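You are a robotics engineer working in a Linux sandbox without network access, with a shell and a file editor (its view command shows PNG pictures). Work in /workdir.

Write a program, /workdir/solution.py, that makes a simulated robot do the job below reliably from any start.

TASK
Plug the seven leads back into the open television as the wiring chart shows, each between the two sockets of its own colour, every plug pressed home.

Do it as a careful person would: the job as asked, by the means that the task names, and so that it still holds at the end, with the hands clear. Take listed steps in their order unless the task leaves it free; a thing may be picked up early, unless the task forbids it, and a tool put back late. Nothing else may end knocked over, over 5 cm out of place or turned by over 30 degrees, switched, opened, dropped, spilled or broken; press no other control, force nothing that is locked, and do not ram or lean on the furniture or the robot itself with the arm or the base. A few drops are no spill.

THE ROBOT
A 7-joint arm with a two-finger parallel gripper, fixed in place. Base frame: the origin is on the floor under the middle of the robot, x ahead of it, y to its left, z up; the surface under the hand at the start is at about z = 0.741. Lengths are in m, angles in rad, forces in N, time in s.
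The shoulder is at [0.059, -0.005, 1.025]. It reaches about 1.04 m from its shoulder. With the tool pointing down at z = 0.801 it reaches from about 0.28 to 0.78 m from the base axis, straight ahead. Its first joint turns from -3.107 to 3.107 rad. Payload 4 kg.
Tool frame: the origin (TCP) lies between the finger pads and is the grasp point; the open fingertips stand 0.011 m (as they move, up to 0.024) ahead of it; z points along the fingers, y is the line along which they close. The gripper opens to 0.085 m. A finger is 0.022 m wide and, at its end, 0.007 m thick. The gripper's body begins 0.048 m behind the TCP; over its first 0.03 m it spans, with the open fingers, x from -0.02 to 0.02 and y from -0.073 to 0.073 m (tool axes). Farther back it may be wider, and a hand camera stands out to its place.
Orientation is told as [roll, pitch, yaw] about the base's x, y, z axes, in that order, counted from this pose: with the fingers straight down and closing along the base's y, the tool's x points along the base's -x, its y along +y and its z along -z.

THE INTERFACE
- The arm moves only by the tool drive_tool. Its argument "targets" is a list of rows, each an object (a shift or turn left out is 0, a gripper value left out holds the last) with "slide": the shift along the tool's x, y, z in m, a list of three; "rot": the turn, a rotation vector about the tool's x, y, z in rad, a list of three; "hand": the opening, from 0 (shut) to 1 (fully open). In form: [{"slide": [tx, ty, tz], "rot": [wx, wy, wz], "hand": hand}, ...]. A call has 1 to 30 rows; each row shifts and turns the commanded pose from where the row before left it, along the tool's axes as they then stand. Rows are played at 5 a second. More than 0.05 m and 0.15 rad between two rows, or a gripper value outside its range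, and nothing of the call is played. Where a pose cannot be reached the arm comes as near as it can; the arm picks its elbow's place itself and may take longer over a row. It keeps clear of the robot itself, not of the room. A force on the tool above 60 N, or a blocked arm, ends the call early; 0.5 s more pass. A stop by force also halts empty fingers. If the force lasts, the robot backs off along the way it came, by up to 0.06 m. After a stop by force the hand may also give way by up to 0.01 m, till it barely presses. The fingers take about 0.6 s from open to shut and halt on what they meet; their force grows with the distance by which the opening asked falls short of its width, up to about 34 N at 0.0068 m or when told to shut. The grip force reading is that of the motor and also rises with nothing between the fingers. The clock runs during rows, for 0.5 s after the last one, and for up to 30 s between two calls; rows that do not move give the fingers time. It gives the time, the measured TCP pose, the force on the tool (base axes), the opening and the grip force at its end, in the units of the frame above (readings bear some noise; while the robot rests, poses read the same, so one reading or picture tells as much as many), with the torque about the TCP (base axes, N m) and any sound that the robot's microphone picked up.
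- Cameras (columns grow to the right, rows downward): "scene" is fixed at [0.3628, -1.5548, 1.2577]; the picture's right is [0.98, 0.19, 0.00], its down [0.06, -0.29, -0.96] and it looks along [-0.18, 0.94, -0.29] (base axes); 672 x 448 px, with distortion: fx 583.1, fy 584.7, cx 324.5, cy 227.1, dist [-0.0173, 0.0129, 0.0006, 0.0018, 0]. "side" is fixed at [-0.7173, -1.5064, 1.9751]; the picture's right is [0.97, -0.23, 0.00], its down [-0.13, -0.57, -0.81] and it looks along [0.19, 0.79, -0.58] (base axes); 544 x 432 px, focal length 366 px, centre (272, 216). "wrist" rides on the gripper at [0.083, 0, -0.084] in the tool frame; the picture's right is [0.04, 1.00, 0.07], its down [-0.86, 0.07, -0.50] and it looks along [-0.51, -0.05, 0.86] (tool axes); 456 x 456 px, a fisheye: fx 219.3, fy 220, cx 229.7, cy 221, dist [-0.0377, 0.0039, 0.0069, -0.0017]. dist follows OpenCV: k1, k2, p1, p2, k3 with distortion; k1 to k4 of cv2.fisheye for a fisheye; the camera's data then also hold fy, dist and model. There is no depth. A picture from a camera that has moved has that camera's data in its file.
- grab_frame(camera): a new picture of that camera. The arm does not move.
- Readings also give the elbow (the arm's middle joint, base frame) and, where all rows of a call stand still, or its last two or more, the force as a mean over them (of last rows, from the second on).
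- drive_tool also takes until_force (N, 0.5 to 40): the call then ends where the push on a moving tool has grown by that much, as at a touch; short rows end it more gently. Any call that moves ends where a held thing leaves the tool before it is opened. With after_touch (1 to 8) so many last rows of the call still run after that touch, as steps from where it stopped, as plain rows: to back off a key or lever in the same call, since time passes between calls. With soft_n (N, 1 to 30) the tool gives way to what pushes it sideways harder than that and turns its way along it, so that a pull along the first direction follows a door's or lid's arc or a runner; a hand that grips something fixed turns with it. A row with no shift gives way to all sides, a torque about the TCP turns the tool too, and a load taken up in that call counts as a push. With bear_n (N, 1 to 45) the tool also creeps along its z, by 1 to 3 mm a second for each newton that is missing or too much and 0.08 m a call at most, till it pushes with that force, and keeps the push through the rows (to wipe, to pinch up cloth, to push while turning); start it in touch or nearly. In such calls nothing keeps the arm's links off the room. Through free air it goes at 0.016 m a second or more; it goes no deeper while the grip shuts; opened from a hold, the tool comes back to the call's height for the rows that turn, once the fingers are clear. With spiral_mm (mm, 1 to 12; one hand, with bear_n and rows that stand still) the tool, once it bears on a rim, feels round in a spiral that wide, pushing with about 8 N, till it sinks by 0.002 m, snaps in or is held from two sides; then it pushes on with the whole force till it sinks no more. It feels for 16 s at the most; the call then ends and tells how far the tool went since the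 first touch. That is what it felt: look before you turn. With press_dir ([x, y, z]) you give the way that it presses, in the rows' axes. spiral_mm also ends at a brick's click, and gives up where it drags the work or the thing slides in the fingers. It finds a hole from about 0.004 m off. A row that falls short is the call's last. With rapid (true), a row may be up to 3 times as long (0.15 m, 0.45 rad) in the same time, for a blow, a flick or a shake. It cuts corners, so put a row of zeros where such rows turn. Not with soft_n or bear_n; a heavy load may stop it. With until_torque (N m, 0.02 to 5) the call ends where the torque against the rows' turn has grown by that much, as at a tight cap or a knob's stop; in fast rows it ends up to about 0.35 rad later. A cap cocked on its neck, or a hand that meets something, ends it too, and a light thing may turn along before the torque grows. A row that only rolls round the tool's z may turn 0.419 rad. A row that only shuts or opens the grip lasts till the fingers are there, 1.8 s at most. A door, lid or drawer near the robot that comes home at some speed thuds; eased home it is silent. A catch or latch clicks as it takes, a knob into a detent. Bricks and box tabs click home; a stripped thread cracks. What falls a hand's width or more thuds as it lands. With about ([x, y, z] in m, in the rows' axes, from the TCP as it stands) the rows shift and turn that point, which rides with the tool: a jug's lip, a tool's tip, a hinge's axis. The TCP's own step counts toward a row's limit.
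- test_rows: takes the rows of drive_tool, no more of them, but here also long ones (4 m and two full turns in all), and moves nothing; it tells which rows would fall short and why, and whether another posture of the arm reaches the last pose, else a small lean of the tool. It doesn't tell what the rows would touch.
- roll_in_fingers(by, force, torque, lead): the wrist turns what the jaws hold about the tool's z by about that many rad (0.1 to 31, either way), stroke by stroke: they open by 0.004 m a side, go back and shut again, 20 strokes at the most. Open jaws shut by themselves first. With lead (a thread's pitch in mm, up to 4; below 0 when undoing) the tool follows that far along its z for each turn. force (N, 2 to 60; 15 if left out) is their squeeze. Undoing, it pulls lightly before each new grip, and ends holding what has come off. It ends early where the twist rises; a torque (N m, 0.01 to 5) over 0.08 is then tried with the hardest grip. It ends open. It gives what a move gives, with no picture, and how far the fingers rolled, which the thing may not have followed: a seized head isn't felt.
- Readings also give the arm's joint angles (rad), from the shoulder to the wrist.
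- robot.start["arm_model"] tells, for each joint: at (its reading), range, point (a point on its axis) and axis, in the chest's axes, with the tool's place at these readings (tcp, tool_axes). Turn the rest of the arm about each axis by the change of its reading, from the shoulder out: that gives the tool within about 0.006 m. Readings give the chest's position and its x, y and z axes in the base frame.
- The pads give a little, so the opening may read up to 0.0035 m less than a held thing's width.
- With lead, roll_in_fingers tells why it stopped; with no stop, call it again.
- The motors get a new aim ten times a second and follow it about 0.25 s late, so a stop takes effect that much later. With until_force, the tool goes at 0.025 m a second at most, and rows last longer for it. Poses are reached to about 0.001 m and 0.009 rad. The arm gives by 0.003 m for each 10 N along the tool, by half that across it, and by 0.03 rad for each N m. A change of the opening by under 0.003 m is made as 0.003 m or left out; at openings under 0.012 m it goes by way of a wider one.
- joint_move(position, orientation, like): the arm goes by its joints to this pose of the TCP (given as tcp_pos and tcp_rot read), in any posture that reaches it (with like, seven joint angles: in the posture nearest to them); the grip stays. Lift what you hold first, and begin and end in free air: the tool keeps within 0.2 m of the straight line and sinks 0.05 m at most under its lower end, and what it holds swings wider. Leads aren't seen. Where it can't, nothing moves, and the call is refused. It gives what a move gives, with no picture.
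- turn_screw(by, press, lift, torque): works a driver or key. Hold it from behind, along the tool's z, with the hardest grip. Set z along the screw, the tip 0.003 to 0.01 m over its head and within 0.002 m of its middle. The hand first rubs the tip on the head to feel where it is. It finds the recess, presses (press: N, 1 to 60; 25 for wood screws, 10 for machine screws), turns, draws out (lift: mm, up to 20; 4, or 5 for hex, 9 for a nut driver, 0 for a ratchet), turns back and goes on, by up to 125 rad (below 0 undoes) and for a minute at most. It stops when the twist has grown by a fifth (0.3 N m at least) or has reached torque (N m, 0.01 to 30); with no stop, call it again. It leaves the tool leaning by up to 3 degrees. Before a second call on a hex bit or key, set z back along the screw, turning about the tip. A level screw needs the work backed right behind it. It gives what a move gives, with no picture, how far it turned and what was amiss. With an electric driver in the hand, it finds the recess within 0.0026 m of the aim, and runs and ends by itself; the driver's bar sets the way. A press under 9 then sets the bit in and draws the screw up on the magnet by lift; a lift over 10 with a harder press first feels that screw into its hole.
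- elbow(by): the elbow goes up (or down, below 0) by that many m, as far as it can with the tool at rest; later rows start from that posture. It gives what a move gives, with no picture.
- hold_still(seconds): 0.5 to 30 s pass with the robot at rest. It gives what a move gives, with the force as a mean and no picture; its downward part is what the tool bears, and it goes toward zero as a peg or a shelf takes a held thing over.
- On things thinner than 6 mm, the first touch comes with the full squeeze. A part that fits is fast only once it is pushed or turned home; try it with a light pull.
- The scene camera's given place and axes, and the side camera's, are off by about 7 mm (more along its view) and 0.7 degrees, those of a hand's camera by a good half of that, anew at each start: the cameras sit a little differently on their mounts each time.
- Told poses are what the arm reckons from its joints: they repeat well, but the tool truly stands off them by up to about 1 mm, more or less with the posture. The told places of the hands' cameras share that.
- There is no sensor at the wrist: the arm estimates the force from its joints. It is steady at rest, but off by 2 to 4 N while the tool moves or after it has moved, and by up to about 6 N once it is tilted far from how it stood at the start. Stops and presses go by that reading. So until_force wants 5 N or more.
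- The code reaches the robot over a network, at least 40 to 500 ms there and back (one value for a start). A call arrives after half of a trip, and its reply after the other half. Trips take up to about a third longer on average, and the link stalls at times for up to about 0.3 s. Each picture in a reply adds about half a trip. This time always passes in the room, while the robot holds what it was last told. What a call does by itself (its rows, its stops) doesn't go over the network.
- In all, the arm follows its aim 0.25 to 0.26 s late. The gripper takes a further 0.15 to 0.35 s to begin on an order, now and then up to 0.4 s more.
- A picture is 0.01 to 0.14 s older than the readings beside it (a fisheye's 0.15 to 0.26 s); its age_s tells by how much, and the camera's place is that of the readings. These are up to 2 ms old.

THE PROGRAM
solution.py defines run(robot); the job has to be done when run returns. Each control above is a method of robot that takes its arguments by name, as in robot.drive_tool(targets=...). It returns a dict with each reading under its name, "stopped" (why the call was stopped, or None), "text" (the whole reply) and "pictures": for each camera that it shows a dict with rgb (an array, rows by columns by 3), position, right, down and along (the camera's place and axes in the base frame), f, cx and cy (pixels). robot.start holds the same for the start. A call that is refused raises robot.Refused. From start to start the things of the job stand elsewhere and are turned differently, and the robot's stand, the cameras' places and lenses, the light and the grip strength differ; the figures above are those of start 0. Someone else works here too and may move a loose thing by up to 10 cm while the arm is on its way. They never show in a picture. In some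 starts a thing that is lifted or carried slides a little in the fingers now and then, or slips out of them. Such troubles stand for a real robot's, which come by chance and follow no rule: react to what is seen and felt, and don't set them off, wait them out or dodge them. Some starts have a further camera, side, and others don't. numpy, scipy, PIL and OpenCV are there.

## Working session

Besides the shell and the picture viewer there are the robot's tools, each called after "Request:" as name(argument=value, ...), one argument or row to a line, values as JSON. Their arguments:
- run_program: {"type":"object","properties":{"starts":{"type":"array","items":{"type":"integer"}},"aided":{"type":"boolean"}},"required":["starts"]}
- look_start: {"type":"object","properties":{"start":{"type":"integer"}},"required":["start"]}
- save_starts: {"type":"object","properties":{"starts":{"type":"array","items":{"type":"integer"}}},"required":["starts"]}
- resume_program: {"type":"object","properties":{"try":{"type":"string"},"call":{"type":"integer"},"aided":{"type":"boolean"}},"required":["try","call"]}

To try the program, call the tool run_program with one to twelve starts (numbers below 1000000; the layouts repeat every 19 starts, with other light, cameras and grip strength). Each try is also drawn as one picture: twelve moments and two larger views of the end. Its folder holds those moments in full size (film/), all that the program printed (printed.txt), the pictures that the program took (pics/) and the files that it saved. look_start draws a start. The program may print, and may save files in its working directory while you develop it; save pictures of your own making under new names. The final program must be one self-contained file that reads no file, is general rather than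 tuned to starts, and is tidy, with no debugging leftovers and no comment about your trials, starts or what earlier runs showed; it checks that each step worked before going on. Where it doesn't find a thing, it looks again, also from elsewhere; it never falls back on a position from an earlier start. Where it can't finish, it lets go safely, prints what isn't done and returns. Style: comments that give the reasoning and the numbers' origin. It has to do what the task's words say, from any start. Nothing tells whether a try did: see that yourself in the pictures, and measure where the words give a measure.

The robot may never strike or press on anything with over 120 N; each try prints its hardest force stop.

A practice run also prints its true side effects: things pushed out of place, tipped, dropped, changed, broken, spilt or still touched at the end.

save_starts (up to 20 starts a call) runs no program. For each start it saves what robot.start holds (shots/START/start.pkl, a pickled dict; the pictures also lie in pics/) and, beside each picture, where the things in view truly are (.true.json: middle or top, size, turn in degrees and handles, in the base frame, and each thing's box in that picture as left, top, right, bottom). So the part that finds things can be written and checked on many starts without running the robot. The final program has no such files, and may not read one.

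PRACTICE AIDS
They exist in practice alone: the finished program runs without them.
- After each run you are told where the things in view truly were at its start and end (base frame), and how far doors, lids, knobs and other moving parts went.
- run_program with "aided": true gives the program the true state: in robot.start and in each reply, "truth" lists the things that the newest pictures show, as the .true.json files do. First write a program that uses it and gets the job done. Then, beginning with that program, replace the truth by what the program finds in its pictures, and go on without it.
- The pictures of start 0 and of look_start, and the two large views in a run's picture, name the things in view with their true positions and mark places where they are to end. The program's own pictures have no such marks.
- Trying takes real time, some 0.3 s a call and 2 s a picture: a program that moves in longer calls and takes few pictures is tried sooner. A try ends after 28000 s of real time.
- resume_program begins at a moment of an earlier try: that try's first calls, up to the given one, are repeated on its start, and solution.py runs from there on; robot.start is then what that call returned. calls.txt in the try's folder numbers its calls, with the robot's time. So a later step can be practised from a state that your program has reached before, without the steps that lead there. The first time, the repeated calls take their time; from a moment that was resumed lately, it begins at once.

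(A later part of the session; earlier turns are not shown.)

View /workdir/v/m.png

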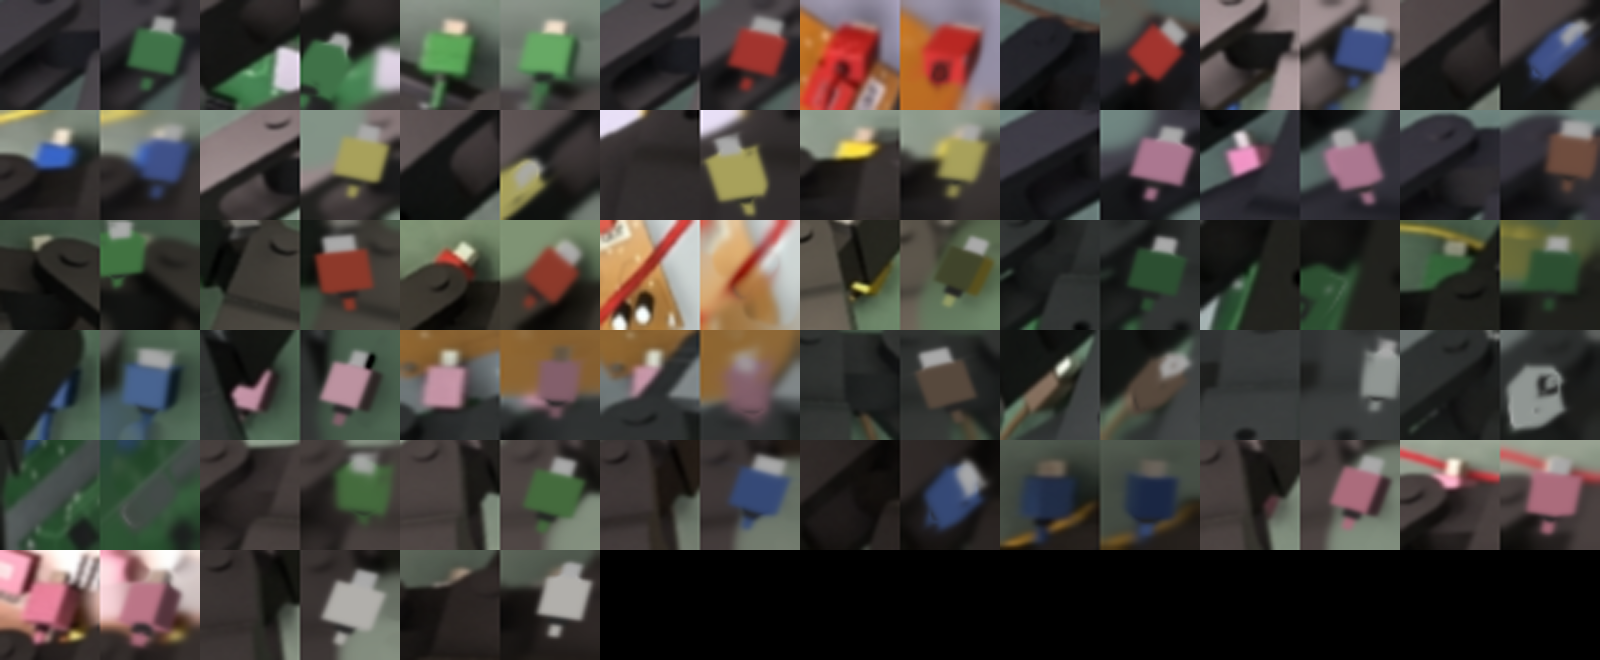

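```bash
cd /workdir; ls; wc -l src/*.py; cat src/p1_model.py
```

```text
ba.py
base.py
build.py
core.py
d.py
dev.py
lg.sh
mont.py
pics
rf.py
runs
shots
solution.py
src
start0
t1.py
t10.py
t2.py
t3.py
t4.py
t5.py
t6.py
t7.py
t8.py
t9.py
v
  188 src/p1_model.py
  261 src/p2_scene.py
  296 src/p3_plugs.py
  183 src/p4_arm.py
  258 src/p5_plan.py
  359 src/p6_job.py
   46 src/wrap.py
 1591 total
import collections
import functools
import itertools

import cv2
import numpy as np
from scipy.optimize import least_squares, linear_sum_assignment
from scipy.spatial.transform import Rotation

MM = 1e-3
UP = np.array([0.0, 0.0, 1.0])


# ---------------------------------------------------------------------------
# Poses
# ---------------------------------------------------------------------------

def unit(v):
    return v / (np.linalg.norm(v, axis=-1, keepdims=True) + 1e-12)


def turn(rotvec):
    return Rotation.from_rotvec(rotvec).as_matrix()


def rotvec(R):
    return Rotation.from_matrix(R).as_rotvec()


def heading(angle):
    return np.array([np.cos(angle), np.sin(angle), 0.0])


def azimuth(v):
    return np.arctan2(v[1], v[0])


def wrap(angle):
    return (angle + np.pi) % (2 * np.pi) - np.pi


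class Pose:
    """A rigid frame: origin p, and its axes as the columns of R."""

    def __init__(self, p, R):
        self.p, self.R = np.array(p, float), np.array(R, float)

    def out(self, points):
        return np.asarray(points) @ self.R.T + self.p

    def into(self, points):
        return (np.asarray(points) - self.p) @ self.R

    def __mul__(self, other):
        return Pose(self.out(other.p), self.R @ other.R)

    def inverse(self):
        return Pose(-self.p @ self.R, self.R.T)

    def shifted(self, by):
        return Pose(self.p + by, self.R)

    def nudged(self, x):
        """Shifted by x[:3] and turned by x[3:], both in its own axes."""
        return self * Pose(x[:3], turn(x[3:6]))

    def gap(self, other):
        """Distance and angle to another pose."""
        return np.linalg.norm(self.p - other.p), np.linalg.norm(rotvec(self.R.T @ other.R))

    def toward(self, other, share):
        return Pose(self.p + share * (other.p - self.p),
                    self.R @ turn(share * rotvec(self.R.T @ other.R)))


# The interface counts roll, pitch and yaw from this tool orientation.
TOOL_AT_ZERO = np.diag([-1.0, 1.0, -1.0])


def tool_axes(rpy):
    return Rotation.from_euler('xyz', rpy).as_matrix() @ TOOL_AT_ZERO


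def tool_rpy(R):
    return Rotation.from_matrix(R @ TOOL_AT_ZERO).as_euler('xyz')


# ---------------------------------------------------------------------------
# Shapes of the things, triangulated from wrist pictures. Where they stand is
# found anew in every run.
# ---------------------------------------------------------------------------

# Television frame: origin in the middle, level with the socket tops, x toward the chart,
# y to the left. Every socket's slot runs along y.
BENCH_Z = -40.5 * MM
SOCKETS = MM * np.array([
    (-75, -193, 0), (30, -155, 0), (-98, -45, 0), (-25, -105, 0), (-98, 35, 0), (-25, -48, 0),
    (30, 62, 0), (30, -48, 0), (112, -10, 0), (58, -100, 0), (112, 85, 0), (50, 152, 0),
    (-98, 192, 0), (-12, 152, 0)])
SOCKET_HALF = MM * np.array([10.5, 12.0])

# Rough colours: they only name the sockets, whose true shades then tell the leads apart.
COLOURS = {
    'white': (200, 200, 200), 'yellow': (200, 170, 40), 'green': (35, 110, 50),
    'red': (165, 35, 35), 'blue': (30, 65, 150), 'pink': (205, 130, 165), 'brown': (95, 60, 35)}

# The television's other parts as boxes: x from, x to, y from, y to, top (mm), rough colour.
DARK, STEEL, BOARD, ORANGE = (45, 45, 50), (170, 175, 185), (45, 105, 60), (175, 110, 55)
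TV_PARTS = [
    (-135, 135, -218, 218, -15, DARK), (-127, 127, -211, 211, -15, STEEL),      # case, back plate
    (-47, 82, -175, -26, -11, BOARD), (-43, 77, 40, 175, -11, ORANGE),          # main, power board
    (97, 127, -139, 60, -11, BOARD), (-120, -50, -209, -179, -11, BOARD),       # panel, key board
    (-117, -78, -154, -72, -2, DARK), (-117, -78, 64, 146, -2, DARK),           # speakers
    (-39, -20, -165, -140, -2, STEEL), (1, 25, -115, -88, -3, DARK),            # tuner, heat sink
    (-34, -11, 97, 119, 2, DARK), (9, 34, 93, 121, 3, DARK),                    # coil, transformer
    (54, 68, 93, 120, 2, STEEL), (-28, -18, 48, 73, 1, STEEL),                  # sink, capacitors
    (63, 73, -143, -133, 1, STEEL), (63, 73, -55, -45, 1, STEEL)]               # capacitors

# The chart leans back at 60 degrees and shows the television at 0.905 of its size, the
# drawing's middle 0.139 m up the slope. Chart frame: x up the slope from the lower edge.
CHART_SLOPE = np.radians(60)
CHART_HEIGHT, CHART_HALF_WIDTH = 0.31, 0.22
CHART_SCALE, CHART_MIDDLE = 0.905, 0.139

# Plug frame: origin in the middle of the body, x toward the metal tip, y across its width,
# z across its thickness. The tip is 8 or 12 mm wide; a black boot leads into the cord.
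BODY_HALF = MM * np.array([10.0, 9.0, 6.0])
TIP_LENGTH, BOOT_LENGTH = 8 * MM, 4 * MM
CORD_LENGTH, CORD_RADIUS = 0.22, 2 * MM


def fingertip(opening):
    """How far the fingertips stand ahead of the TCP: they swing on 57 mm links."""
    return -0.032 + np.sqrt(0.0571 ** 2 - (opening / 2 - 0.0049) ** 2)


def hand_boxes(opening):
    """The hand as boxes (low corner, high corner) in the tool frame, the two pads first."""
    g, tip = opening / 2, fingertip(opening)
    finger = [((-0.011, g, tip - 0.038), (0.011, g + 0.0075, tip)),                  # pad
              ((-0.0135, g + 0.002, tip - 0.05), (0.0135, g + 0.018, tip - 0.02)),   # its carrier
              ((-0.0195, g, tip - 0.068), (0.0195, g + 0.033, tip - 0.039)),         # finger joints
              ((-0.0195, 0.006, -0.09), (0.0195, max(0.063, g + 0.033), tip - 0.066))]  # links
    boxes = []
    for low, high in finger:
        boxes += [(low, high), ((low[0], -high[1], low[2]), (high[0], -low[1], high[2]))]
    return np.array(boxes + [
        ((-0.03, -0.04, -0.08), (0.03, 0.04, -0.063)),           # palm
        ((-0.04, -0.043, -0.16), (0.04, 0.043, -0.08)),          # body
        ((-0.056, -0.02, -0.113), (-0.03, 0.02, -0.08)),         # box on the back
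        ((0.03, -0.02, -0.116), (0.1, 0.02, -0.08)),             # camera and bracket
        ((0.03, -0.045, -0.16), (0.084, 0.045, -0.131))])        # module on the wrist


def box_surface(low, high, step):
    """Points at most a step apart all over a box."""
    ticks = [np.linspace(a, b, int(np.ceil((b - a) / step)) + 1) for a, b in zip(low, high)]
    points = np.stack(np.meshgrid(*ticks, indexing='ij'), -1).reshape(-1, 3)
    return points[(np.isclose(points, low) | np.isclose(points, high)).any(1)]


def plane_grid(half_x, half_y, step):
    """Points of the plane z = 0, rows along x and columns along y, centred on the origin."""
    nx, ny = int(round(half_x / step)), int(round(half_y / step))
    x, y = np.mgrid[-nx:nx + 1, -ny:ny + 1] * step
    return np.stack([x, y, 0 * x], -1)


def tv_boxes():
    """All of the television as boxes (low corner, high corner) in its own frame."""
    boxes = [((x0 * MM, y0 * MM, BENCH_Z), (x1 * MM, y1 * MM, top * MM))
             for x0, x1, y0, y1, top, _ in TV_PARTS]
    boxes += [((*(s[:2] - SOCKET_HALF), BENCH_Z), (*(s[:2] + SOCKET_HALF), 0)) for s in SOCKETS]
    return np.array(boxes)


TV_BOXES = tv_boxes()


def ground_height(points):
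    """Height of the bench or the television under points, all in the television's frame."""
    height = np.full(np.shape(points)[:-1], BENCH_Z)
    for low, high in TV_BOXES:
        over = ((points[..., :2] >= low[:2]) & (points[..., :2] <= high[:2])).all(-1)
        height = np.where(over, np.maximum(height, high[2]), height)
    return height
```

```bash
cd /workdir; cat src/p2_scene.py
```

```text
# ---------------------------------------------------------------------------
# Pictures, the television and the chart
# ---------------------------------------------------------------------------

class View:
    """One picture of the wrist's fisheye camera, with the hand's pose when it was taken."""

    def __init__(self, picture, tool, opening, mount):
        self.rgb = np.asarray(picture['rgb'], np.float32)
        self.focal = np.array([picture['f'], picture.get('fy', picture['f'])])
        self.centre = np.array([picture['cx'], picture['cy']])
        self.dist = picture['dist']
        u, _, vt = np.linalg.svd(np.array([picture[k] for k in ('right', 'down', 'along')]).T)
        self.told = Pose(picture['position'], u @ vt)
        self.tool, self.opening = tool, opening
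        self.camera = self.told.nudged(mount)
        self.free = self._free_pixels()
        self.striking = unlike(self.rgb, cv2.medianBlur(np.uint8(self.rgb), 61))

    def project(self, points):
        q = self.camera.into(points)
        r = np.hypot(q[..., 0], q[..., 1]) + 1e-12
        t = np.minimum(np.arctan2(r, q[..., 2]), 1.5)
        k, t2 = self.dist, t * t
        bent = t * (1 + t2 * (k[0] + t2 * (k[1] + t2 * (k[2] + t2 * k[3]))))
        return q[..., :2] * (bent / r)[..., None] * self.focal + self.centre

    def _free_pixels(self):
        """1 where the picture shows the room: inside the lens's circle and beside the hand."""
        free = np.zeros(self.rgb.shape[:2], np.uint8)
        rim = self.project(self.camera.out((np.tan(1.11), 0, 1)))       # the lens sees 130 degrees
        cv2.circle(free, self.centre.astype(int), int(rim[0] - self.centre[0]), 1, -1)
        for low, high in hand_boxes(self.opening)[:9]:
            self._blank(free, self.tool.out(box_surface(low, high, 0.02)))
        return free.astype(np.float32)

    def _blank(self, mask, points):
        pixels = np.round(self.project(points)).astype(np.int32)
        cv2.fillConvexPoly(mask, cv2.convexHull(pixels), 0)

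    def blank_chart(self, chart):
        """Leaves out the chart and its stand, tile by tile since the lens bends it."""
        tile = np.array([CHART_HEIGHT / 4, CHART_HALF_WIDTH / 3, 0])
        for corner in itertools.product(range(4), range(-3, 3), [0]):
            face = chart.out(box_surface(corner * tile, corner * tile + tile, 1))
            self._blank(self.free, np.vstack([face, face * (1, 1, 0) + chart.p * UP]))

    def sample(self, points):
        """Colours at a grid of points, and whether they are in sight."""
        pixels = self.project(points)
        return look_up(self.rgb, pixels), look_up(self.free, pixels) > 0.99


def look_up(image, pixels):
    return cv2.remap(image, pixels.astype(np.float32), None, cv2.INTER_LINEAR)


def tint(rgb):
    """Two colour ratios, which shade leaves alone, and the brightness, all as logarithms.

    The 12 grey levels added keep the grain of dark pixels from looking like colour.
    """
    r, g, b = np.moveaxis(np.log(np.asarray(rgb, np.float32) + 12), -1, 0)
    return np.stack([(r - g) * 0.707, (r + g - 2 * b) * 0.408, (r + g + b) / 3], -1)


def pattern_of(rgb):
    """A picture made ready for matching: tints, the brightness played down as steel glares."""
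    return tint(cv2.GaussianBlur(np.float32(rgb), (0, 0), 1)) * np.float32([1, 1, 0.3])


def tv_drawing(step, parts):
    """Parts of the television as seen from above, rows along x and columns along y."""
    grid = plane_grid(0.135, 0.218, step) / MM
    rgb = np.full(grid.shape, STEEL, np.float32)
    for x0, x1, y0, y1, _, colour in parts:
        rgb[((grid[..., :2] >= (x0, y0)) & (grid[..., :2] <= (x1, y1))).all(-1)] = colour
    return rgb


def plane_picture(views, points):
    """The views merged on a plane, the nearest counting most; grey where none sees it."""
    total, weights = 0.15, 0.001
    for view in views:
        rgb, seen = view.sample(points)
        weight = (seen / np.linalg.norm(points - view.camera.p, axis=-1) ** 6)[..., None]
        total, weights = total + rgb * weight, weights + weight
    return pattern_of(total / weights)


def best_match(picture, pattern):
    """Best correlation of a pattern, and its offset in pixels from the picture's middle."""
    scores = cv2.matchTemplate(picture, pattern, cv2.TM_CCOEFF_NORMED)
    peak = np.unravel_index(scores.argmax(), scores.shape)
    return scores.max(), np.array(peak) - (np.array(scores.shape) - 1) / 2


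def find_tv(views, height):
    """The television's pose to about a centimetre, anywhere in reach, or None."""
    step, middle = 5 * MM, np.array([0.5, 0.0, height])
    picture = plane_picture(views, middle - 0.012 * UP + plane_grid(0.7, 0.7, step))
    drawing, size, found = pattern_of(tv_drawing(step, TV_PARTS)), len(picture), []
    for degrees in range(-60, 61, 2):
        spin = cv2.getRotationMatrix2D((size // 2, size // 2), -degrees, 1)
        turned = cv2.warpAffine(picture, spin, (size, size), borderMode=cv2.BORDER_REFLECT)
        score, offset = best_match(turned[20:-20, 20:-20], drawing)
        R = turn(np.radians(degrees) * UP)
        found.append((score, Pose(middle + R[:, :2] @ offset * step, R)))
    # The chart shows the same shapes, but only the real thing has slots.
    for score, tv in sorted(found, key=lambda f: -f[0])[:20]:
        DBG('tv score', score, sum(len(sight_slots(view, tv, 18 * MM)) for view in views))
        if max(len(sight_slots(view, tv, 18 * MM)) for view in views) >= 5:
            return tv
    return None


def find_chart(views, tv, wiring):
    """The pose of the chart that shows this wiring, or None. The hand has to stay off it."""
    step, found = 5 * MM, []
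    drawing = 0.5 * tv_drawing(step / CHART_SCALE, TV_PARTS[2:8]) + 70     # printed in pastel
    middle = (np.array(drawing.shape[:2]) - 1) / 2
    for name, (pair, _) in wiring.items():
        ends = np.round(middle + SOCKETS[pair, :2] * CHART_SCALE / step).astype(int)[:, ::-1]
        cv2.line(drawing, ends[0], ends[1], COLOURS[name])
        for end in ends:
            cv2.rectangle(drawing, end - (2, 1), end + (2, 1), COLOURS[name], -1)
    drawing = pattern_of(drawing)
    strip = plane_grid(len(drawing) // 2 * step, 0.4, step) + (CHART_MIDDLE, 0, 0)

    def try_plane(back, yaw):
        chart = tv * Pose((back, 0, BENCH_Z), turn(yaw * UP) @ turn((0, -CHART_SLOPE, 0)))
        score, offset = best_match(plane_picture(views, chart.out(strip)), drawing)
        found.append((score, back, yaw, chart.shifted(chart.R[:, 1] * offset[1] * step)))

    for back, yaw in itertools.product(np.arange(0.14, 0.36, 0.015), np.arange(-0.4, 0.41, 0.1)):
        try_plane(back, yaw)
    _, back, yaw, _ = max(found, key=lambda f: f[0])
    for i, j in itertools.product(range(-2, 3), repeat=2):
        try_plane(back + 0.004 * i, yaw + 0.025 * j)
    score, back, yaw, chart = max(found, key=lambda f: f[0])
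    DBG('chart score', score, back, yaw, tv.into(chart.p))
    return chart if score > 0.35 else None


def slot_pattern(step):
    """A socket's top: a dark slot, 6 mm by 9 to 13 mm, in a lighter block."""
    grid = np.abs(plane_grid(8 * MM, 10 * MM, step)) / MM
    slot = np.clip(3.5 - grid[..., 0], 0, 1) * np.clip((7 - grid[..., 1]) / 3, 0, 1)
    return cv2.GaussianBlur((1 - slot).astype(np.float32), (0, 0), 0.8 * MM / step)


def sight_slots(view, tv, reach):
    """(socket number, pixel) for the slots seen within reach of where they are expected."""
    step = 0.5 * MM
    pattern = slot_pattern(step)
    patch = plane_grid(8 * MM + reach, 10 * MM + reach, step)
    maps = {}
    for k, socket in enumerate(SOCKETS):
        rgb, seen = view.sample(tv.out(socket + patch))
        ray = view.camera.p - tv.out(socket)
        if seen.all() and np.linalg.norm(ray) < 0.45 and unit(ray)[2] > 0.55:
            maps[k] = cv2.matchTemplate(rgb.max(-1), pattern, cv2.TM_CCOEFF_NORMED)
    if not maps:
        return []
    # All slots of one picture are off by nearly the same, which rules out look-alikes.
    shared = sum(cv2.GaussianBlur(np.maximum(m, 0) ** 2, (0, 0), 2) for m in maps.values())
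    rows, cols = np.indices(shared.shape)
    row, col = np.unravel_index(shared.argmax(), shared.shape)
    near = np.hypot(rows - row, cols - col) * step < 4 * MM
    sightings = []
    for k, m in maps.items():
        i, j = np.unravel_index((m * near).argmax(), m.shape)
        if m[i, j] < 0.55 or min(i, j) == 0 or max(i, j) == len(m) - 1:
            continue
        peak = np.array([i + vertex(*m[i - 1:i + 2, j]), j + vertex(*m[i, j - 1:j + 2])])
        offset = np.append((peak - (len(m) - 1) / 2) * step, 0)
        sightings.append((k, view.project(tv.out(SOCKETS[k] + offset))))
    return sightings


def vertex(before, at, after):
    """Where the parabola through three samples peaks, counted from the middle one."""
    return np.clip(0.5 * (after - before) / np.maximum(2 * at - before - after, 1e-6), -1, 1)


def calibrate(views, tv):
    """Fits the television's pose and the camera's offset on its mount to the slots seen.

    The told camera is several millimetres off, a slot forgives half of one. Views with the
    wrist turned different ways tell the two unknowns apart. Returns (tv, mount), or None.
    """
    def place(x):
        for view in views:
            view.camera = view.told.nudged(x[:6])
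        return tv.nudged(x[6:])

    def misfit(x):
        slots = place(x).out(SOCKETS)
        errors = [view.project(slots[[k for k, _ in seen]]) - [pixel for _, pixel in seen]
                  for view, seen in zip(views, sightings) if seen]
        return np.append(np.concatenate(errors), 10 * x[:6])

    x = np.zeros(12)
    for reach, tolerance in ((18 * MM, 1.5), (8 * MM, 0.5), (3 * MM, 0.25)):
        fitted = place(x)
        sightings = [sight_slots(view, fitted, reach) for view in views]
        if sum(len(seen) >= 3 for seen in sightings) < 4:
            return None
        fit = least_squares(misfit, x, loss='cauchy', f_scale=tolerance, x_scale=MM)
        x = fit.x
        DBG('cal', [len(s) for s in sightings], np.median(np.abs(fit.fun)), x * 1e3)
    return (place(x), x[:6]) if np.median(np.abs(fit.fun)) < 0.4 else None


def socket_colours(views, tv):
    """Names the sockets by their colour: {name: (its two socket numbers, their tint)}."""
    top = MM * np.array([[(x, y, 0) for x in (-7, 7.5) for y in range(-8, 9, 2)]])
    tints = []
    for socket in SOCKETS:
        samples = [view.sample(tv.out(socket + top)) for view in views]
        seen = np.array([np.median(tint(rgb[0]), 0) for rgb, free in samples if free.all()])
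        # Glare only ever adds light, so the darker half of the views shows the paint itself.
        tints.append(np.median(seen[seen[:, 2] <= np.median(seen[:, 2])], 0))
    tints = np.array(tints)
    wanted = np.repeat(tint(list(COLOURS.values())), 2, axis=0)
    _, order = linear_sum_assignment((((wanted[:, None] - tints) * (1, 1, 0.4)) ** 2).sum(-1))
    return {name: (list(pair), tints[pair].mean(0))
            for name, pair in zip(COLOURS, order.reshape(-1, 2))}


def bench_tint(views, tv):
    """The bench's colour, from the strips beside the television."""
    strips = np.hstack([plane_grid(0.1, 0.06, 0.01) + (0, y, BENCH_Z) for y in (-0.32, 0.32)])
    samples = [view.sample(tv.out(strips)) for view in views]
    return np.median(tint(np.vstack([rgb[seen] for rgb, seen in samples])), 0)


def tv_shift(before, tv_before, now, tv):
    """How the television has moved, in its own frame, between two like views; or None."""
    grid = plane_grid(0.25, 0.33, MM) + (0, 0, -0.011)
    on_tv = np.uint8((np.abs(grid[..., :2]) < (0.13, 0.21)).all(-1))
    sift, features = cv2.SIFT_create(), []
    for view, frame, mask in ((before, tv_before, on_tv), (now, tv, 1)):
        rgb, seen = view.sample(frame.out(grid))
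        features.append(sift.detectAndCompute(np.uint8(rgb.mean(-1)), np.uint8(seen * mask)))
    (old, old_marks), (new, new_marks) = features
    if min(len(old), len(new)) < 10:
        return None
    pairs = np.float32([(old[a.queryIdx].pt, new[a.trainIdx].pt)
                        for a, b in cv2.BFMatcher().knnMatch(old_marks, new_marks, 2)
                        if a.distance < 0.7 * b.distance])
    if len(pairs) < 10:
        return None
    places = np.float32(pairs[..., ::-1] + grid[0, 0, :2] / MM)
    move, agree = cv2.estimateAffinePartial2D(places[:, 0].copy(), places[:, 1].copy(),
                                              ransacReprojThreshold=1.5)
    if move is None or agree.sum() < 10:
        return None
    return Pose((*(move[:, 2] * MM), 0), turn(np.arctan2(move[1, 0], move[0, 0]) * UP))
```

```bash
cd /workdir; cat src/p3_plugs.py; cat rf.py
```

```text
# ---------------------------------------------------------------------------
# Finding plugs
# ---------------------------------------------------------------------------

def shades(of_tint, gains, sheens=(0,)):
    """The tints that a paint takes in more or less light and with more or less sheen."""
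    a, b, light = of_tint
    rgb = np.exp(light + a * np.array([0.707, -0.707, 0]) + b * np.array([0.408, 0.408, -0.816]))
    rgb = rgb - 12
    return tint([np.clip(gain * (rgb + sheen * rgb.min()), 0, 255)
                 for gain in gains for sheen in sheens])


def tint_distance(tints, samples):
    """Distance to the nearest sample; brightness counts a quarter."""
    scale = np.float32([1, 1, 0.25])
    a, b = tints * scale, samples * scale
    squares = (a * a).sum(-1)[..., None] - 2 * a @ b.T + (b * b).sum(-1)
    return np.sqrt(np.maximum(squares.min(-1), 1e-6))


class Paint:
    """Tells how much pixels look like one lead, by tables over all colours."""

    LEVELS = 64

    def __init__(self, name, tints, bench):
        every = tint((np.indices([self.LEVELS] * 3).reshape(3, -1).T + 0.5) * 256 / self.LEVELS)
        lit, any_light = np.geomspace(0.6, 1.4, 5), np.geomspace(0.2, 1.4, 10)

        def distance(colour, gains):
            sheens = (0,) if colour == 'white' else (-0.6, -0.4, -0.2, 0, 0.3)
            return tint_distance(every, shades(tints[colour], gains, sheens))

        def likeness(own, rival):
            return np.exp(-0.5 * (own / 0.16) ** 2) / (1 + ((own + 0.01) / (rival + 0.01)) ** 3)

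        greys = np.geomspace(0.03, 0.2 if name == 'white' else 1.3, 12)
        room = tint_distance(every, np.vstack([shades(bench, np.geomspace(0.3, 2, 10)),
                                               shades(tints['white'], greys)]))
        others = np.min([distance(colour, lit) for colour in tints if colour != name], 0)
        self.any_face = likeness(distance(name, any_light), np.minimum(room, others + 0.08))
        self.lit_face = likeness(distance(name, lit), np.minimum(room, others))
        metal = shades(tints['white'] + (0.03, 0.06, 0), np.geomspace(0.55, 1.5, 6))
        self.metal = np.exp(-0.5 * (tint_distance(every, metal) / 0.1) ** 2)
        self.tip_half = MM * np.array([4, 6 if name in ('red', 'blue', 'brown') else 4, 2.5])

    def index(self, rgb):
        r, g, b = np.moveaxis((rgb * (self.LEVELS / 256)).astype(int), -1, 0)
        return (r * self.LEVELS + g) * self.LEVELS + b


def unlike(rgb, background):
    """0 where a colour is that of its background, toward 1 where it stands out."""
    squares = (((tint(rgb) - tint(background)) * np.float32([1, 1, 0.35])) ** 2).sum(-1)
    return squares ** 2 / (squares ** 2 + 0.075 ** 4)


def plug_candidates(views, paint, tv, around, reach, taken):
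    """Places near 'around' where several views agree on a plug-sized patch of the paint."""
    step, spots = 3 * MM, []
    grid = plane_grid(reach[0], reach[1], step) + tv.into(around) * (1, 1, 0)
    ground = cv2.dilate(ground_height(grid), np.ones((3, 3)))
    for lift in (8 * MM, 18 * MM, 28 * MM):
        points = tv.out(grid + (ground + lift)[..., None] * UP)
        total, weights = 0, 1e-6
        for view in views:
            pixels = view.project(points)
            like = paint.lit_face[paint.index(look_up(view.rgb, pixels))]
            like *= look_up(view.striking, pixels)
            distance = np.linalg.norm(points - view.camera.p, axis=-1)
            weight = look_up(view.free, pixels) * (0.4 / np.maximum(distance, 0.25)) ** 4
            total, weights = total + weight * np.sqrt(like), weights + weight
        like = (total / (weights + 0.2)) ** 2
        # A plug fills 12 mm square; a cord is too thin for that and a board too wide.
        patch = cv2.blur(like, (5, 5))
        patch -= 0.7 * cv2.dilate(patch, cv2.circle(np.zeros((19, 19), np.uint8), (9, 9), 9, 1))
        for place in taken:
            patch[np.linalg.norm(points - place, axis=-1) < 0.02] = 0
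        peaks = (patch == cv2.dilate(patch, np.ones((7, 7)))) & (patch > 0.1)
        spots += zip(patch[peaks], points[peaks])
    kept = []
    for score, place in sorted(spots, key=lambda s: -s[0]):
        if all(np.linalg.norm((place - other)[:2]) > 0.022 for other in kept):
            kept.append(place)
    return kept


class CloseUp:
    """The surroundings of a point, cut from a view as a pinhole picture of 0.5 mm a pixel."""

    HALF, PIXEL = 100, 0.5 * MM

    def __init__(self, view, point, paint):
        self.eye, along = view.camera.p, unit(point - view.camera.p)
        right = unit(np.cross(view.camera.R[:, 1], along))
        self.axes = np.array([right, np.cross(along, right), along]).T
        distance = np.linalg.norm(point - self.eye)
        self.focal = distance / self.PIXEL
        self.grain = distance / view.focal[0]
        grid = plane_grid(*[self.HALF * self.PIXEL] * 2, self.PIXEL).transpose(1, 0, 2)
        pixels = view.project(Pose(point, self.axes).out(grid))
        rgb = look_up(view.rgb, pixels)
        index = paint.index(rgb)
        free = look_up(view.free, pixels)
        painted = paint.any_face[index]
        if free.max() > 0.5:
            painted *= unlike(rgb, np.median(rgb[free > 0.5], 0))
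        self.sharp = np.float32(np.dstack([rgb, painted]))
        self.soft = cv2.GaussianBlur(self.sharp, (0, 0), 2)
        self.sharp = cv2.GaussianBlur(self.sharp, (0, 0), 0.8)
        self.marks = cv2.GaussianBlur(np.float32(np.dstack(
            [painted, paint.metal[index], np.clip(1.6 - rgb.max(-1) / 80, 0, 1), free])), (0, 0), 1.2)

    def project(self, p, R, points):
        """Pixels of plug points, for many poses (p, R) at once."""
        q = np.float32(points) @ np.float32(R.transpose(0, 2, 1) @ self.axes)
        q += np.float32((p - self.eye) @ self.axes)[:, None]
        return q[..., :2] * (self.focal / q[..., 2:]).astype(np.float32) + self.HALF


CORNERS = np.array(list(itertools.product((-1, 1), repeat=3)))
EDGES = np.array([(i, j) for i in range(8) for j in range(i)
                  if (CORNERS[i] != CORNERS[j]).sum() == 1])
# The two faces that meet in each edge, as the axis of each face and its side of the box.
FACE_AXES = np.array([np.flatnonzero(CORNERS[i] == CORNERS[j]) for i, j in EDGES])
FACE_SIDES = np.take_along_axis(CORNERS[EDGES[:, 0]], FACE_AXES, 1)
TIP_MIDDLE = np.array([BODY_HALF[0] + TIP_LENGTH / 2, 0, 0])


def box_edges(close, p, R, middle, half, image, reach, count):
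    """Looks to both sides of a box's edges, at 'count' places on each.

    Returns the picture inside and outside, and how much each edge counts as a part of the
    outline and as a fold between two faces in sight (its length in mm, or nothing).
    """
    corners = close.project(p, R, middle + CORNERS * half)
    a, b = corners[:, EDGES[:, 0]], corners[:, EDGES[:, 1]]
    length = np.linalg.norm(b - a, axis=-1) + 1e-6
    normal = (b - a)[..., ::-1] * np.float32([1, -1]) / length[..., None]
    normal *= np.sign((normal * (a - corners.mean(1)[:, None])).sum(-1))[..., None]
    shares = np.float32((np.arange(count) + 0.7) / (count + 0.4))[:, None]
    on = a[:, :, None] + (b - a)[:, :, None] * shares
    across = np.float32(reach / close.PIXEL) * normal[:, :, None]
    inside, outside = (look_up(image, side.reshape(len(p), -1, 2)).reshape(*on.shape[:3], -1)
                       for side in (on - across, on + across))
    eye = np.einsum('hi,hij->hj', close.eye - p, R) - middle
    facing = (eye[:, FACE_AXES] * FACE_SIDES - half[FACE_AXES])
    widths = facing / np.linalg.norm(eye, axis=1)[:, None, None] * 2 * half[FACE_AXES[:, ::-1]]
    length *= look_up(close.marks, (a + b) / 2)[..., 3] * (close.PIXEL / MM)
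    outline = length * ((widths > 0).sum(-1) == 1)
    fold = length * np.clip(widths.min(-1) / reach - 1, 0, 1)
    return inside, outside, outline, fold


def behind_body(close, p, R, points):
    """Which of these plug points the plug's own body hides."""
    rays = np.einsum('hi,hij->hj', close.eye - p, R)[:, None] - points + 1e-9
    first, second = (-BODY_HALF - points) / rays, (BODY_HALF - points) / rays
    enter, leave = np.minimum(first, second).max(-1), np.maximum(first, second).min(-1)
    return (enter < leave) & (leave > 0)


def contrast(difference):
    """0 to 1, half way at a step of 35 grey levels."""
    size = np.sqrt(np.einsum('...c,...c', difference[..., :3], difference[..., :3]))
    return size / (size + 35)


def plug_score(closeups, paint, p, R, rough):
    """How well plugs at many poses (p, R) explain the close-ups: about 1 at best.

    It rewards paint inside the outline and not outside, contrast along the outline and the
    folds, metal at the tip, black at the boot and paint again on the cord.
    """
    tip_points = TIP_MIDDLE + CORNERS * paint.tip_half * 0.55
    tip_edges = TIP_MIDDLE + CORNERS[EDGES].mean(1) * paint.tip_half + (0.1 * MM, 0, 0)
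    tail = MM * np.array([(-x, 0, 0) for x in (12, 17, 21, 25)])
    points = np.vstack([CORNERS * BODY_HALF * 0.55, tip_points, tail])
    total, weights = 0, 0.05
    for close in closeups:
        image, reach = (close.soft, 2.2 * MM) if rough else (close.sharp, 1.2 * close.grain)
        inside, outside, outline, fold = box_edges(
            close, p, R, 0, BODY_HALF, image, reach, 3 if rough else 5)
        step = inside - outside
        score = (outline * (contrast(step) * (0.4 + 0.6 * inside[..., 3]) + 0.4 * step[..., 3]
                            - 0.25).mean(-1)).sum(-1)
        painted = np.minimum(inside[..., 3], outside[..., 3]).mean(-1)
        score += (fold * (contrast(step.mean(2)) * (0.4 + 0.6 * painted) - 0.15)).sum(-1)
        inside, outside, outline, _ = box_edges(
            close, p, R, TIP_MIDDLE, paint.tip_half, image, reach, 2)
        outline *= ~behind_body(close, p, R, tip_edges)
        score += (outline * (contrast(inside - outside).mean(-1) - 0.35)).sum(-1)
        marks = look_up(close.marks, close.project(p, R, points))
        shown = marks[..., 3].copy()
        shown[:, 8:] *= ~behind_body(close, p, R, points[8:])
        for part, mark, worth in ((slice(0, 8), 0, 30), (slice(8, 16), 1, 20),
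                                  (slice(16, 17), 2, 6), (slice(17, 20), 0, 12)):
            score += worth * (shown[:, part] * (marks[:, part, mark] - 0.4)).mean(1)
        total += score
        weights += close.marks[70:130, 70:130, 3].mean()
    return total / weights / 110


def climb(score, starts, spreads, rounds):
    """Improves poses by random steps that shrink as they close in.

    'spreads' holds the first steps' sizes along and about a plug's own axes.
    Returns (score, pose) for each start, the best first.
    """
    random, tries, kept = np.random.default_rng(0), 72, 12
    n = len(starts)
    p, R = np.array([s.p for s in starts]), np.array([s.R for s in starts])
    cover = np.tile(np.eye(6), (n, 1, 1))
    rank = np.log(kept + 0.5) - np.log(np.arange(1, kept + 1))
    rank /= rank.sum()

    def moved(steps):
        x = steps * spreads
        spin = turn(x[..., 3:].reshape(-1, 3)).reshape(n, -1, 3, 3)
        return ((p[:, None] + x[..., :3] @ R.transpose(0, 2, 1)).reshape(-1, 3),
                (R[:, None] @ spin).reshape(-1, 3, 3))

    for _ in range(rounds):
        steps = random.normal(size=(n, tries, 6)) @ np.linalg.cholesky(cover).transpose(0, 2, 1)
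        order = np.argsort(-score(*moved(steps)).reshape(n, tries))[:, :kept]
        best = np.take_along_axis(steps, order[..., None], 1)
        cover = 0.4 * cover + 0.6 * np.einsum('k,nki,nkj->nij', rank, best, best)
        p, R = moved((rank @ best)[:, None])
    return sorted(zip(score(p, R), map(Pose, p, R)), key=lambda found: -found[0])


def fit_plug(views, paint, tv, place, guess=None):
    """(score, pose) of the plug at about this place, however it lies, or near a guess."""
    closeups = [CloseUp(view, place, paint) for view in views]
    closeups = [c for c in closeups if c.marks[70:130, 70:130, 3].mean() > 0.5]
    closeups = sorted(closeups, key=lambda c: c.grain)[:4]
    if not closeups:
        return 0.0, guess
    cell, centre = 2 * MM, tv.into(place)
    ground = np.float32(ground_height(centre + plane_grid(0.06, 0.06, cell)))
    ground = cv2.erode(ground, np.ones((3, 3)))
    hull = np.vstack([CORNERS * BODY_HALF, TIP_MIDDLE + CORNERS[4:] * paint.tip_half])

    def score(p, R, rough=False):
        # A plug cannot sink into what it lies on, and it seldom hangs over it.
        points = tv.into(hull @ R.transpose(0, 2, 1) + p[:, None])
        under = look_up(ground, np.clip((points - centre)[..., 1::-1] / cell + 30, 0, 60))
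        air = (points[..., 2] - under).min(1) / MM
        unlikely = 0.02 * np.maximum(-air - 1.5, 0) + 0.004 * np.clip(air - 1.5, 0, 10)
        return plug_score(closeups, paint, p, R, rough) - unlikely

    if guess is None:
        angles = list(itertools.product(range(0, 360, 20), (0, 25, 55), (0, 45, 90, 135)))
        R = Rotation.from_euler('ZYX', angles, degrees=True).as_matrix()
        shifts = MM * np.array([(0, 0, 0), (0, 0, -5), (4, 0, -2), (-4, 0, -2), (0, 4, -2),
                                (0, -4, -2)])
        scores = np.array([score(np.tile(place + s, (len(R), 1)), R, True) for s in shifts])
        starts = []
        for k in np.argsort(-scores.max(0))[:60]:
            if all(plug_turn(R[k], start.R) > 0.6 for start in starts):
                starts.append(Pose(place + shifts[scores[:, k].argmax()], R[k]))
    else:
        starts = [guess] * 2
    rough = climb(lambda p, R: score(p, R, True), starts[:6], [2.5 * MM] * 3 + [0.18] * 3, 8)
    return climb(score, [pose for _, pose in rough[:3]], [0.8 * MM] * 3 + [0.08] * 3, 14)[0]


def plug_turn(R1, R2):
    """The angle between two plugs; half a turn about its axis leaves a plug the same."""
    cosines = (R1 * R2).sum(0)
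    return np.arccos(np.clip((cosines[0] + abs(cosines[1] + cosines[2]) - 1) / 2, -1, 1))


def fit_held(view, paint, expected, closing):
    """(score, pose in the tool frame) of the plug between the pads, near where it is expected.

    The pads leave it free only to slide and pivot between them; 'closing' is the plug's axis
    along which they close. The camera sees little of its depth, so a change has to earn itself.
    """
    guess = view.tool * expected
    closeups = [CloseUp(view, guess.p, paint)]
    closeups[0].marks[..., 3] = 1
    free = np.array([1, 1, 1, 0, 0, 0.0])
    free[[closing, 3 + closing]] = 0.2, 1

    def score(p, R, rough=False):
        depth = guess.into(p)[:, 3 - closing] / MM
        pivot = np.degrees(R[:, :, 0] @ guess.R[:, 3 - closing])
        return plug_score(closeups, paint, p, R, rough) - 0.004 * depth ** 2 - 0.0004 * pivot ** 2

    rough = climb(lambda p, R: score(p, R, True), [guess], free * ([2.5 * MM] * 3 + [0.1] * 3), 6)
    value, pose = climb(score, [guess, rough[0][1]], free * ([0.7 * MM] * 3 + [0.05] * 3), 12)[0]
    return value, view.tool.inverse() * pose


from d import *
QUADS = np.array([[[i for i in range(8) if CORNERS[i, axis] == side] for side in (-1, 1)]
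                  for axis in range(3)])[..., [0, 1, 3, 2]]
OPT=dict(gamma=1.0,flat=0.25,noise=12,boot=(2,3,3),tipz=2.5,body=(10,9,6),pre=0.5,free=14,tipl=8,tipw=0)

class Likeness:
    """Compares a close-up with a drawn plug whose faces each have one, fitted, shade."""

    def __init__(self, close, paint, poses):
        self.close, self.paint = close, paint
        self.step = max(close.grain, 0.7 * MM) / close.PIXEL
        ends = np.vstack([CORNERS * (0.011, 0.009, 0.006), CORNERS * (0.019, 0.006, 0.003)])
        outlines = close.project(np.array([q.p for q in poses]), np.array([q.R for q in poses]), ends)
        self.origin = outlines.min((0, 1)) - 7 * self.step
        nx, ny = ((outlines.max((0, 1)) - self.origin) / self.step).astype(int) + 8
        self.grid = np.float32(np.dstack(np.meshgrid(np.arange(nx), np.arange(ny))))
        pixels = self.origin + self.grid * self.step
        self.rgb = cv2.GaussianBlur(255*(look_up(close.sharp, pixels)[..., :3]/255)**OPT['gamma'], (0, 0), OPT['pre'])
        free = np.float32(look_up(close.marks, pixels)[..., 3] > 0.9)
        covered = np.zeros((ny, nx), np.float32)
        for outline in (outlines - self.origin) / self.step:
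            for part in (outline[:8], outline[8:]):
                cv2.fillConvexPoly(covered, cv2.convexHull(np.round(part).astype(np.int32)), 1)
        around = free * (1 - cv2.dilate(covered, np.ones((5, 5)))) * (1.02 - look_up(close.marks, pixels)[..., 0]) + 1e-6
        stack = np.dstack([self.rgb * around[..., None], around])
        stack = cv2.GaussianBlur(stack, (0, 0), 1.5) + 0.01 * cv2.GaussianBlur(stack, (0, 0), 6)
        self.behind = stack[..., :3] / stack[..., 3:]
        self.weight = (cv2.erode(free, np.ones((2, 2)), anchor=(0, 0)) * cv2.dilate(covered, np.ones((9, 9))))[:-1, :-1] > 0
        colour = 255*(paint.rgb/255)**OPT['gamma']; white=np.full(3,170.)
        means = [0.7 * colour] * 3 + [white] * 3 + [0.2 * white, 0.7 * colour]
        self.means = np.array(means)
        from scipy.linalg import block_diag
        self.prior = block_diag(*[np.linalg.cholesky(np.linalg.inv(
            0.4 * np.outer(m, m) + OPT['free'] ** 2 * (np.eye(3) + 1))).T for m in means]) * OPT['noise']

    def faces(self, pose, middle, half, blur):
        corners = (self.close.project(pose.p[None], pose.R[None], middle + CORNERS * half)[0]
                   - self.origin) / self.step
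        eye = pose.into(self.close.eye) - middle
        quads = corners[QUADS[np.arange(3), (eye > 0).astype(int)]]
        normals = unit((np.roll(quads, -1, 1) - quads)[..., ::-1] * (1, -1))
        normals *= np.sign((normals * (quads.mean(1)[:, None] - quads)).sum(-1))[..., None]
        depth = self.grid @ np.float32(normals.reshape(12, 2).T) - np.float32((normals * quads).sum(-1).ravel())
        s = np.tanh(depth * np.float32(0.8 / blur))
        return np.maximum(s[..., 0::4] + s[..., 2::4], 0) * np.maximum(s[..., 1::4] + s[..., 3::4], 0) * np.float32((np.abs(eye) > half) / 4)

    def rows(self, image):
        at = image[:-1, :-1][self.weight]
        return np.vstack([OPT['flat'] * at, image[1:, :-1][self.weight] - at, image[:-1, 1:][self.weight] - at])

    def misfit(self, pose, blur, show=False):
        B=MM*np.array(OPT['body']); bo=MM*np.array(OPT['boot'])
        body = self.faces(pose, 0, B, blur)
        tip = self.faces(pose, np.array([B[0]+OPT['tipl']*MM/2,0,0]), np.array([OPT['tipl']*MM/2,self.paint.tip_half[1]+OPT['tipw']*MM,OPT['tipz']*MM]), blur)
        boot = self.faces(pose, np.array([-B[0]-bo[0], 0, 0]), bo, blur).sum(-1, keepdims=True)
        cord = self.faces(pose, np.array([-B[0]-2*bo[0]-0.003, 0, 0]), MM * np.array([3, 1.7, 1.7]), blur).sum(-1, keepdims=True)
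        layers = [tip, body, boot, cord]
        x=pose.into(self.close.eye)[0]
        left = np.float32(1)
        for layer in layers if x > 0 else layers[::-1]:
            total=layer.sum(-1, keepdims=True)
            layer *= np.minimum(left/(total+1e-6),1)
            left = np.maximum(left - total,0)
        cover = np.dstack([body, tip, boot, cord])
        A = self.rows(cover)
        b = self.rows(self.rgb - left * self.behind) - A @ np.float32(self.means)
        shade = np.linalg.solve(np.kron(A.T @ A, np.eye(3)) + self.prior.T @ self.prior, (A.T @ b).ravel())
        if show: return np.hstack([self.rgb, left * self.behind + cover @ (self.means + shade.reshape(-1, 3))])
        return np.append(b - A @ np.float32(shade.reshape(-1, 3)), self.prior @ shade)

def descend(misfit, x, steps, rounds=8):
    r, damping = misfit(x), 0.01
    for _ in range(rounds):
        J = np.array([misfit(x + d) - r for d in np.diag(steps)]).T
        H, g = J.T @ J, J.T @ r
        d=-np.linalg.solve(H + damping * np.diag(np.diag(H)) + 1e-6*np.eye(len(x)), g); d/=max(1,np.abs(d).max()/12)
        tries=[(x+k*d*steps) for k in (1,2.2)]; rs=[misfit(t) for t in tries]; k=int(np.argmin([q@q for q in rs]))
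        if rs[k]@rs[k] > 0.999*(r@r): break
        x,r=tries[k],rs[k]
    return r@r, x

def refine(closeups,paint,poses):
    L=[Likeness(c,paint,poses) for c in closeups]; out=[]
    base=sum((l.rows(l.rgb-l.behind)**2).sum() for l in L)
    for q in poses:
        f=lambda x: np.concatenate([l.misfit(q.nudged(x),np.exp(x[6])) for l in L])
        c,x=descend(f,np.zeros(7),np.array([1e-4]*3+[0.01]*3+[0.03]),12); out.append((c/base,q.nudged(x),np.exp(x[6])))
    return sorted(out,key=lambda o:o[0]),L
def addrgb(r,n):
    p=r.paint(n); a,b,l=r.wiring[n][1]; p.rgb=np.exp(l+a*np.array([0.707,-0.707,0])+b*np.array([0.408,0.408,-0.816]))-12; return p
def err(t,pose):
    c=pose.out((0.004,0,0)); return np.r_[(t['centre']-c)*1e3,np.degrees(np.arccos(-pose.R[2,0]))-t['tilt'],(np.degrees(azimuth(pose.R[:,1]))-t.get('yaw',0)+90)%180-90]
def dataset(runs):
    D=[]
    for n in runs:
        r=Run(n)
        for e in r.events('inspect'):
            if not e['found']: continue
            q=e['found'][0][1]; t=r.truth(e['pic'],e['name'],q)
            if t and np.linalg.norm(t['centre']-q.p)>0.02: t=None
            if any(d[0]==n and np.linalg.norm(d[3].p-q.p)<0.003 for d in D): continue
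            p=addrgb(r,e['name']); D.append((n,e,p,q,t,[CloseUp(r.view(i),q.p,p) for i in range(e['pic']-e['n']+1,e['pic']+1)]))
    return D
if __name__=='__main__':
    D=dataset(['008_start%d'%s for s in (0,2,3,6)]); ims=[]
    for n,e,p,q,t,C in D:
        t0=time.time(); out,L=refine(C,p,[q]); c,q2,b=out[0]
        print(n[-1],e['name'][:3],len(e['seated']),e['n'],f'{c:.2f} {b:.2f}',ypr(q)[1:].round(),ypr(q2)[1:].round(),t and err(t,q2).round(1),f'{time.time()-t0:.1f}')
        ims.append(cv2.resize(u8(L[0].misfit(q2,b,True)),(200,110),interpolation=cv2.INTER_CUBIC))
    mont(ims,8,'v/m.png')
```

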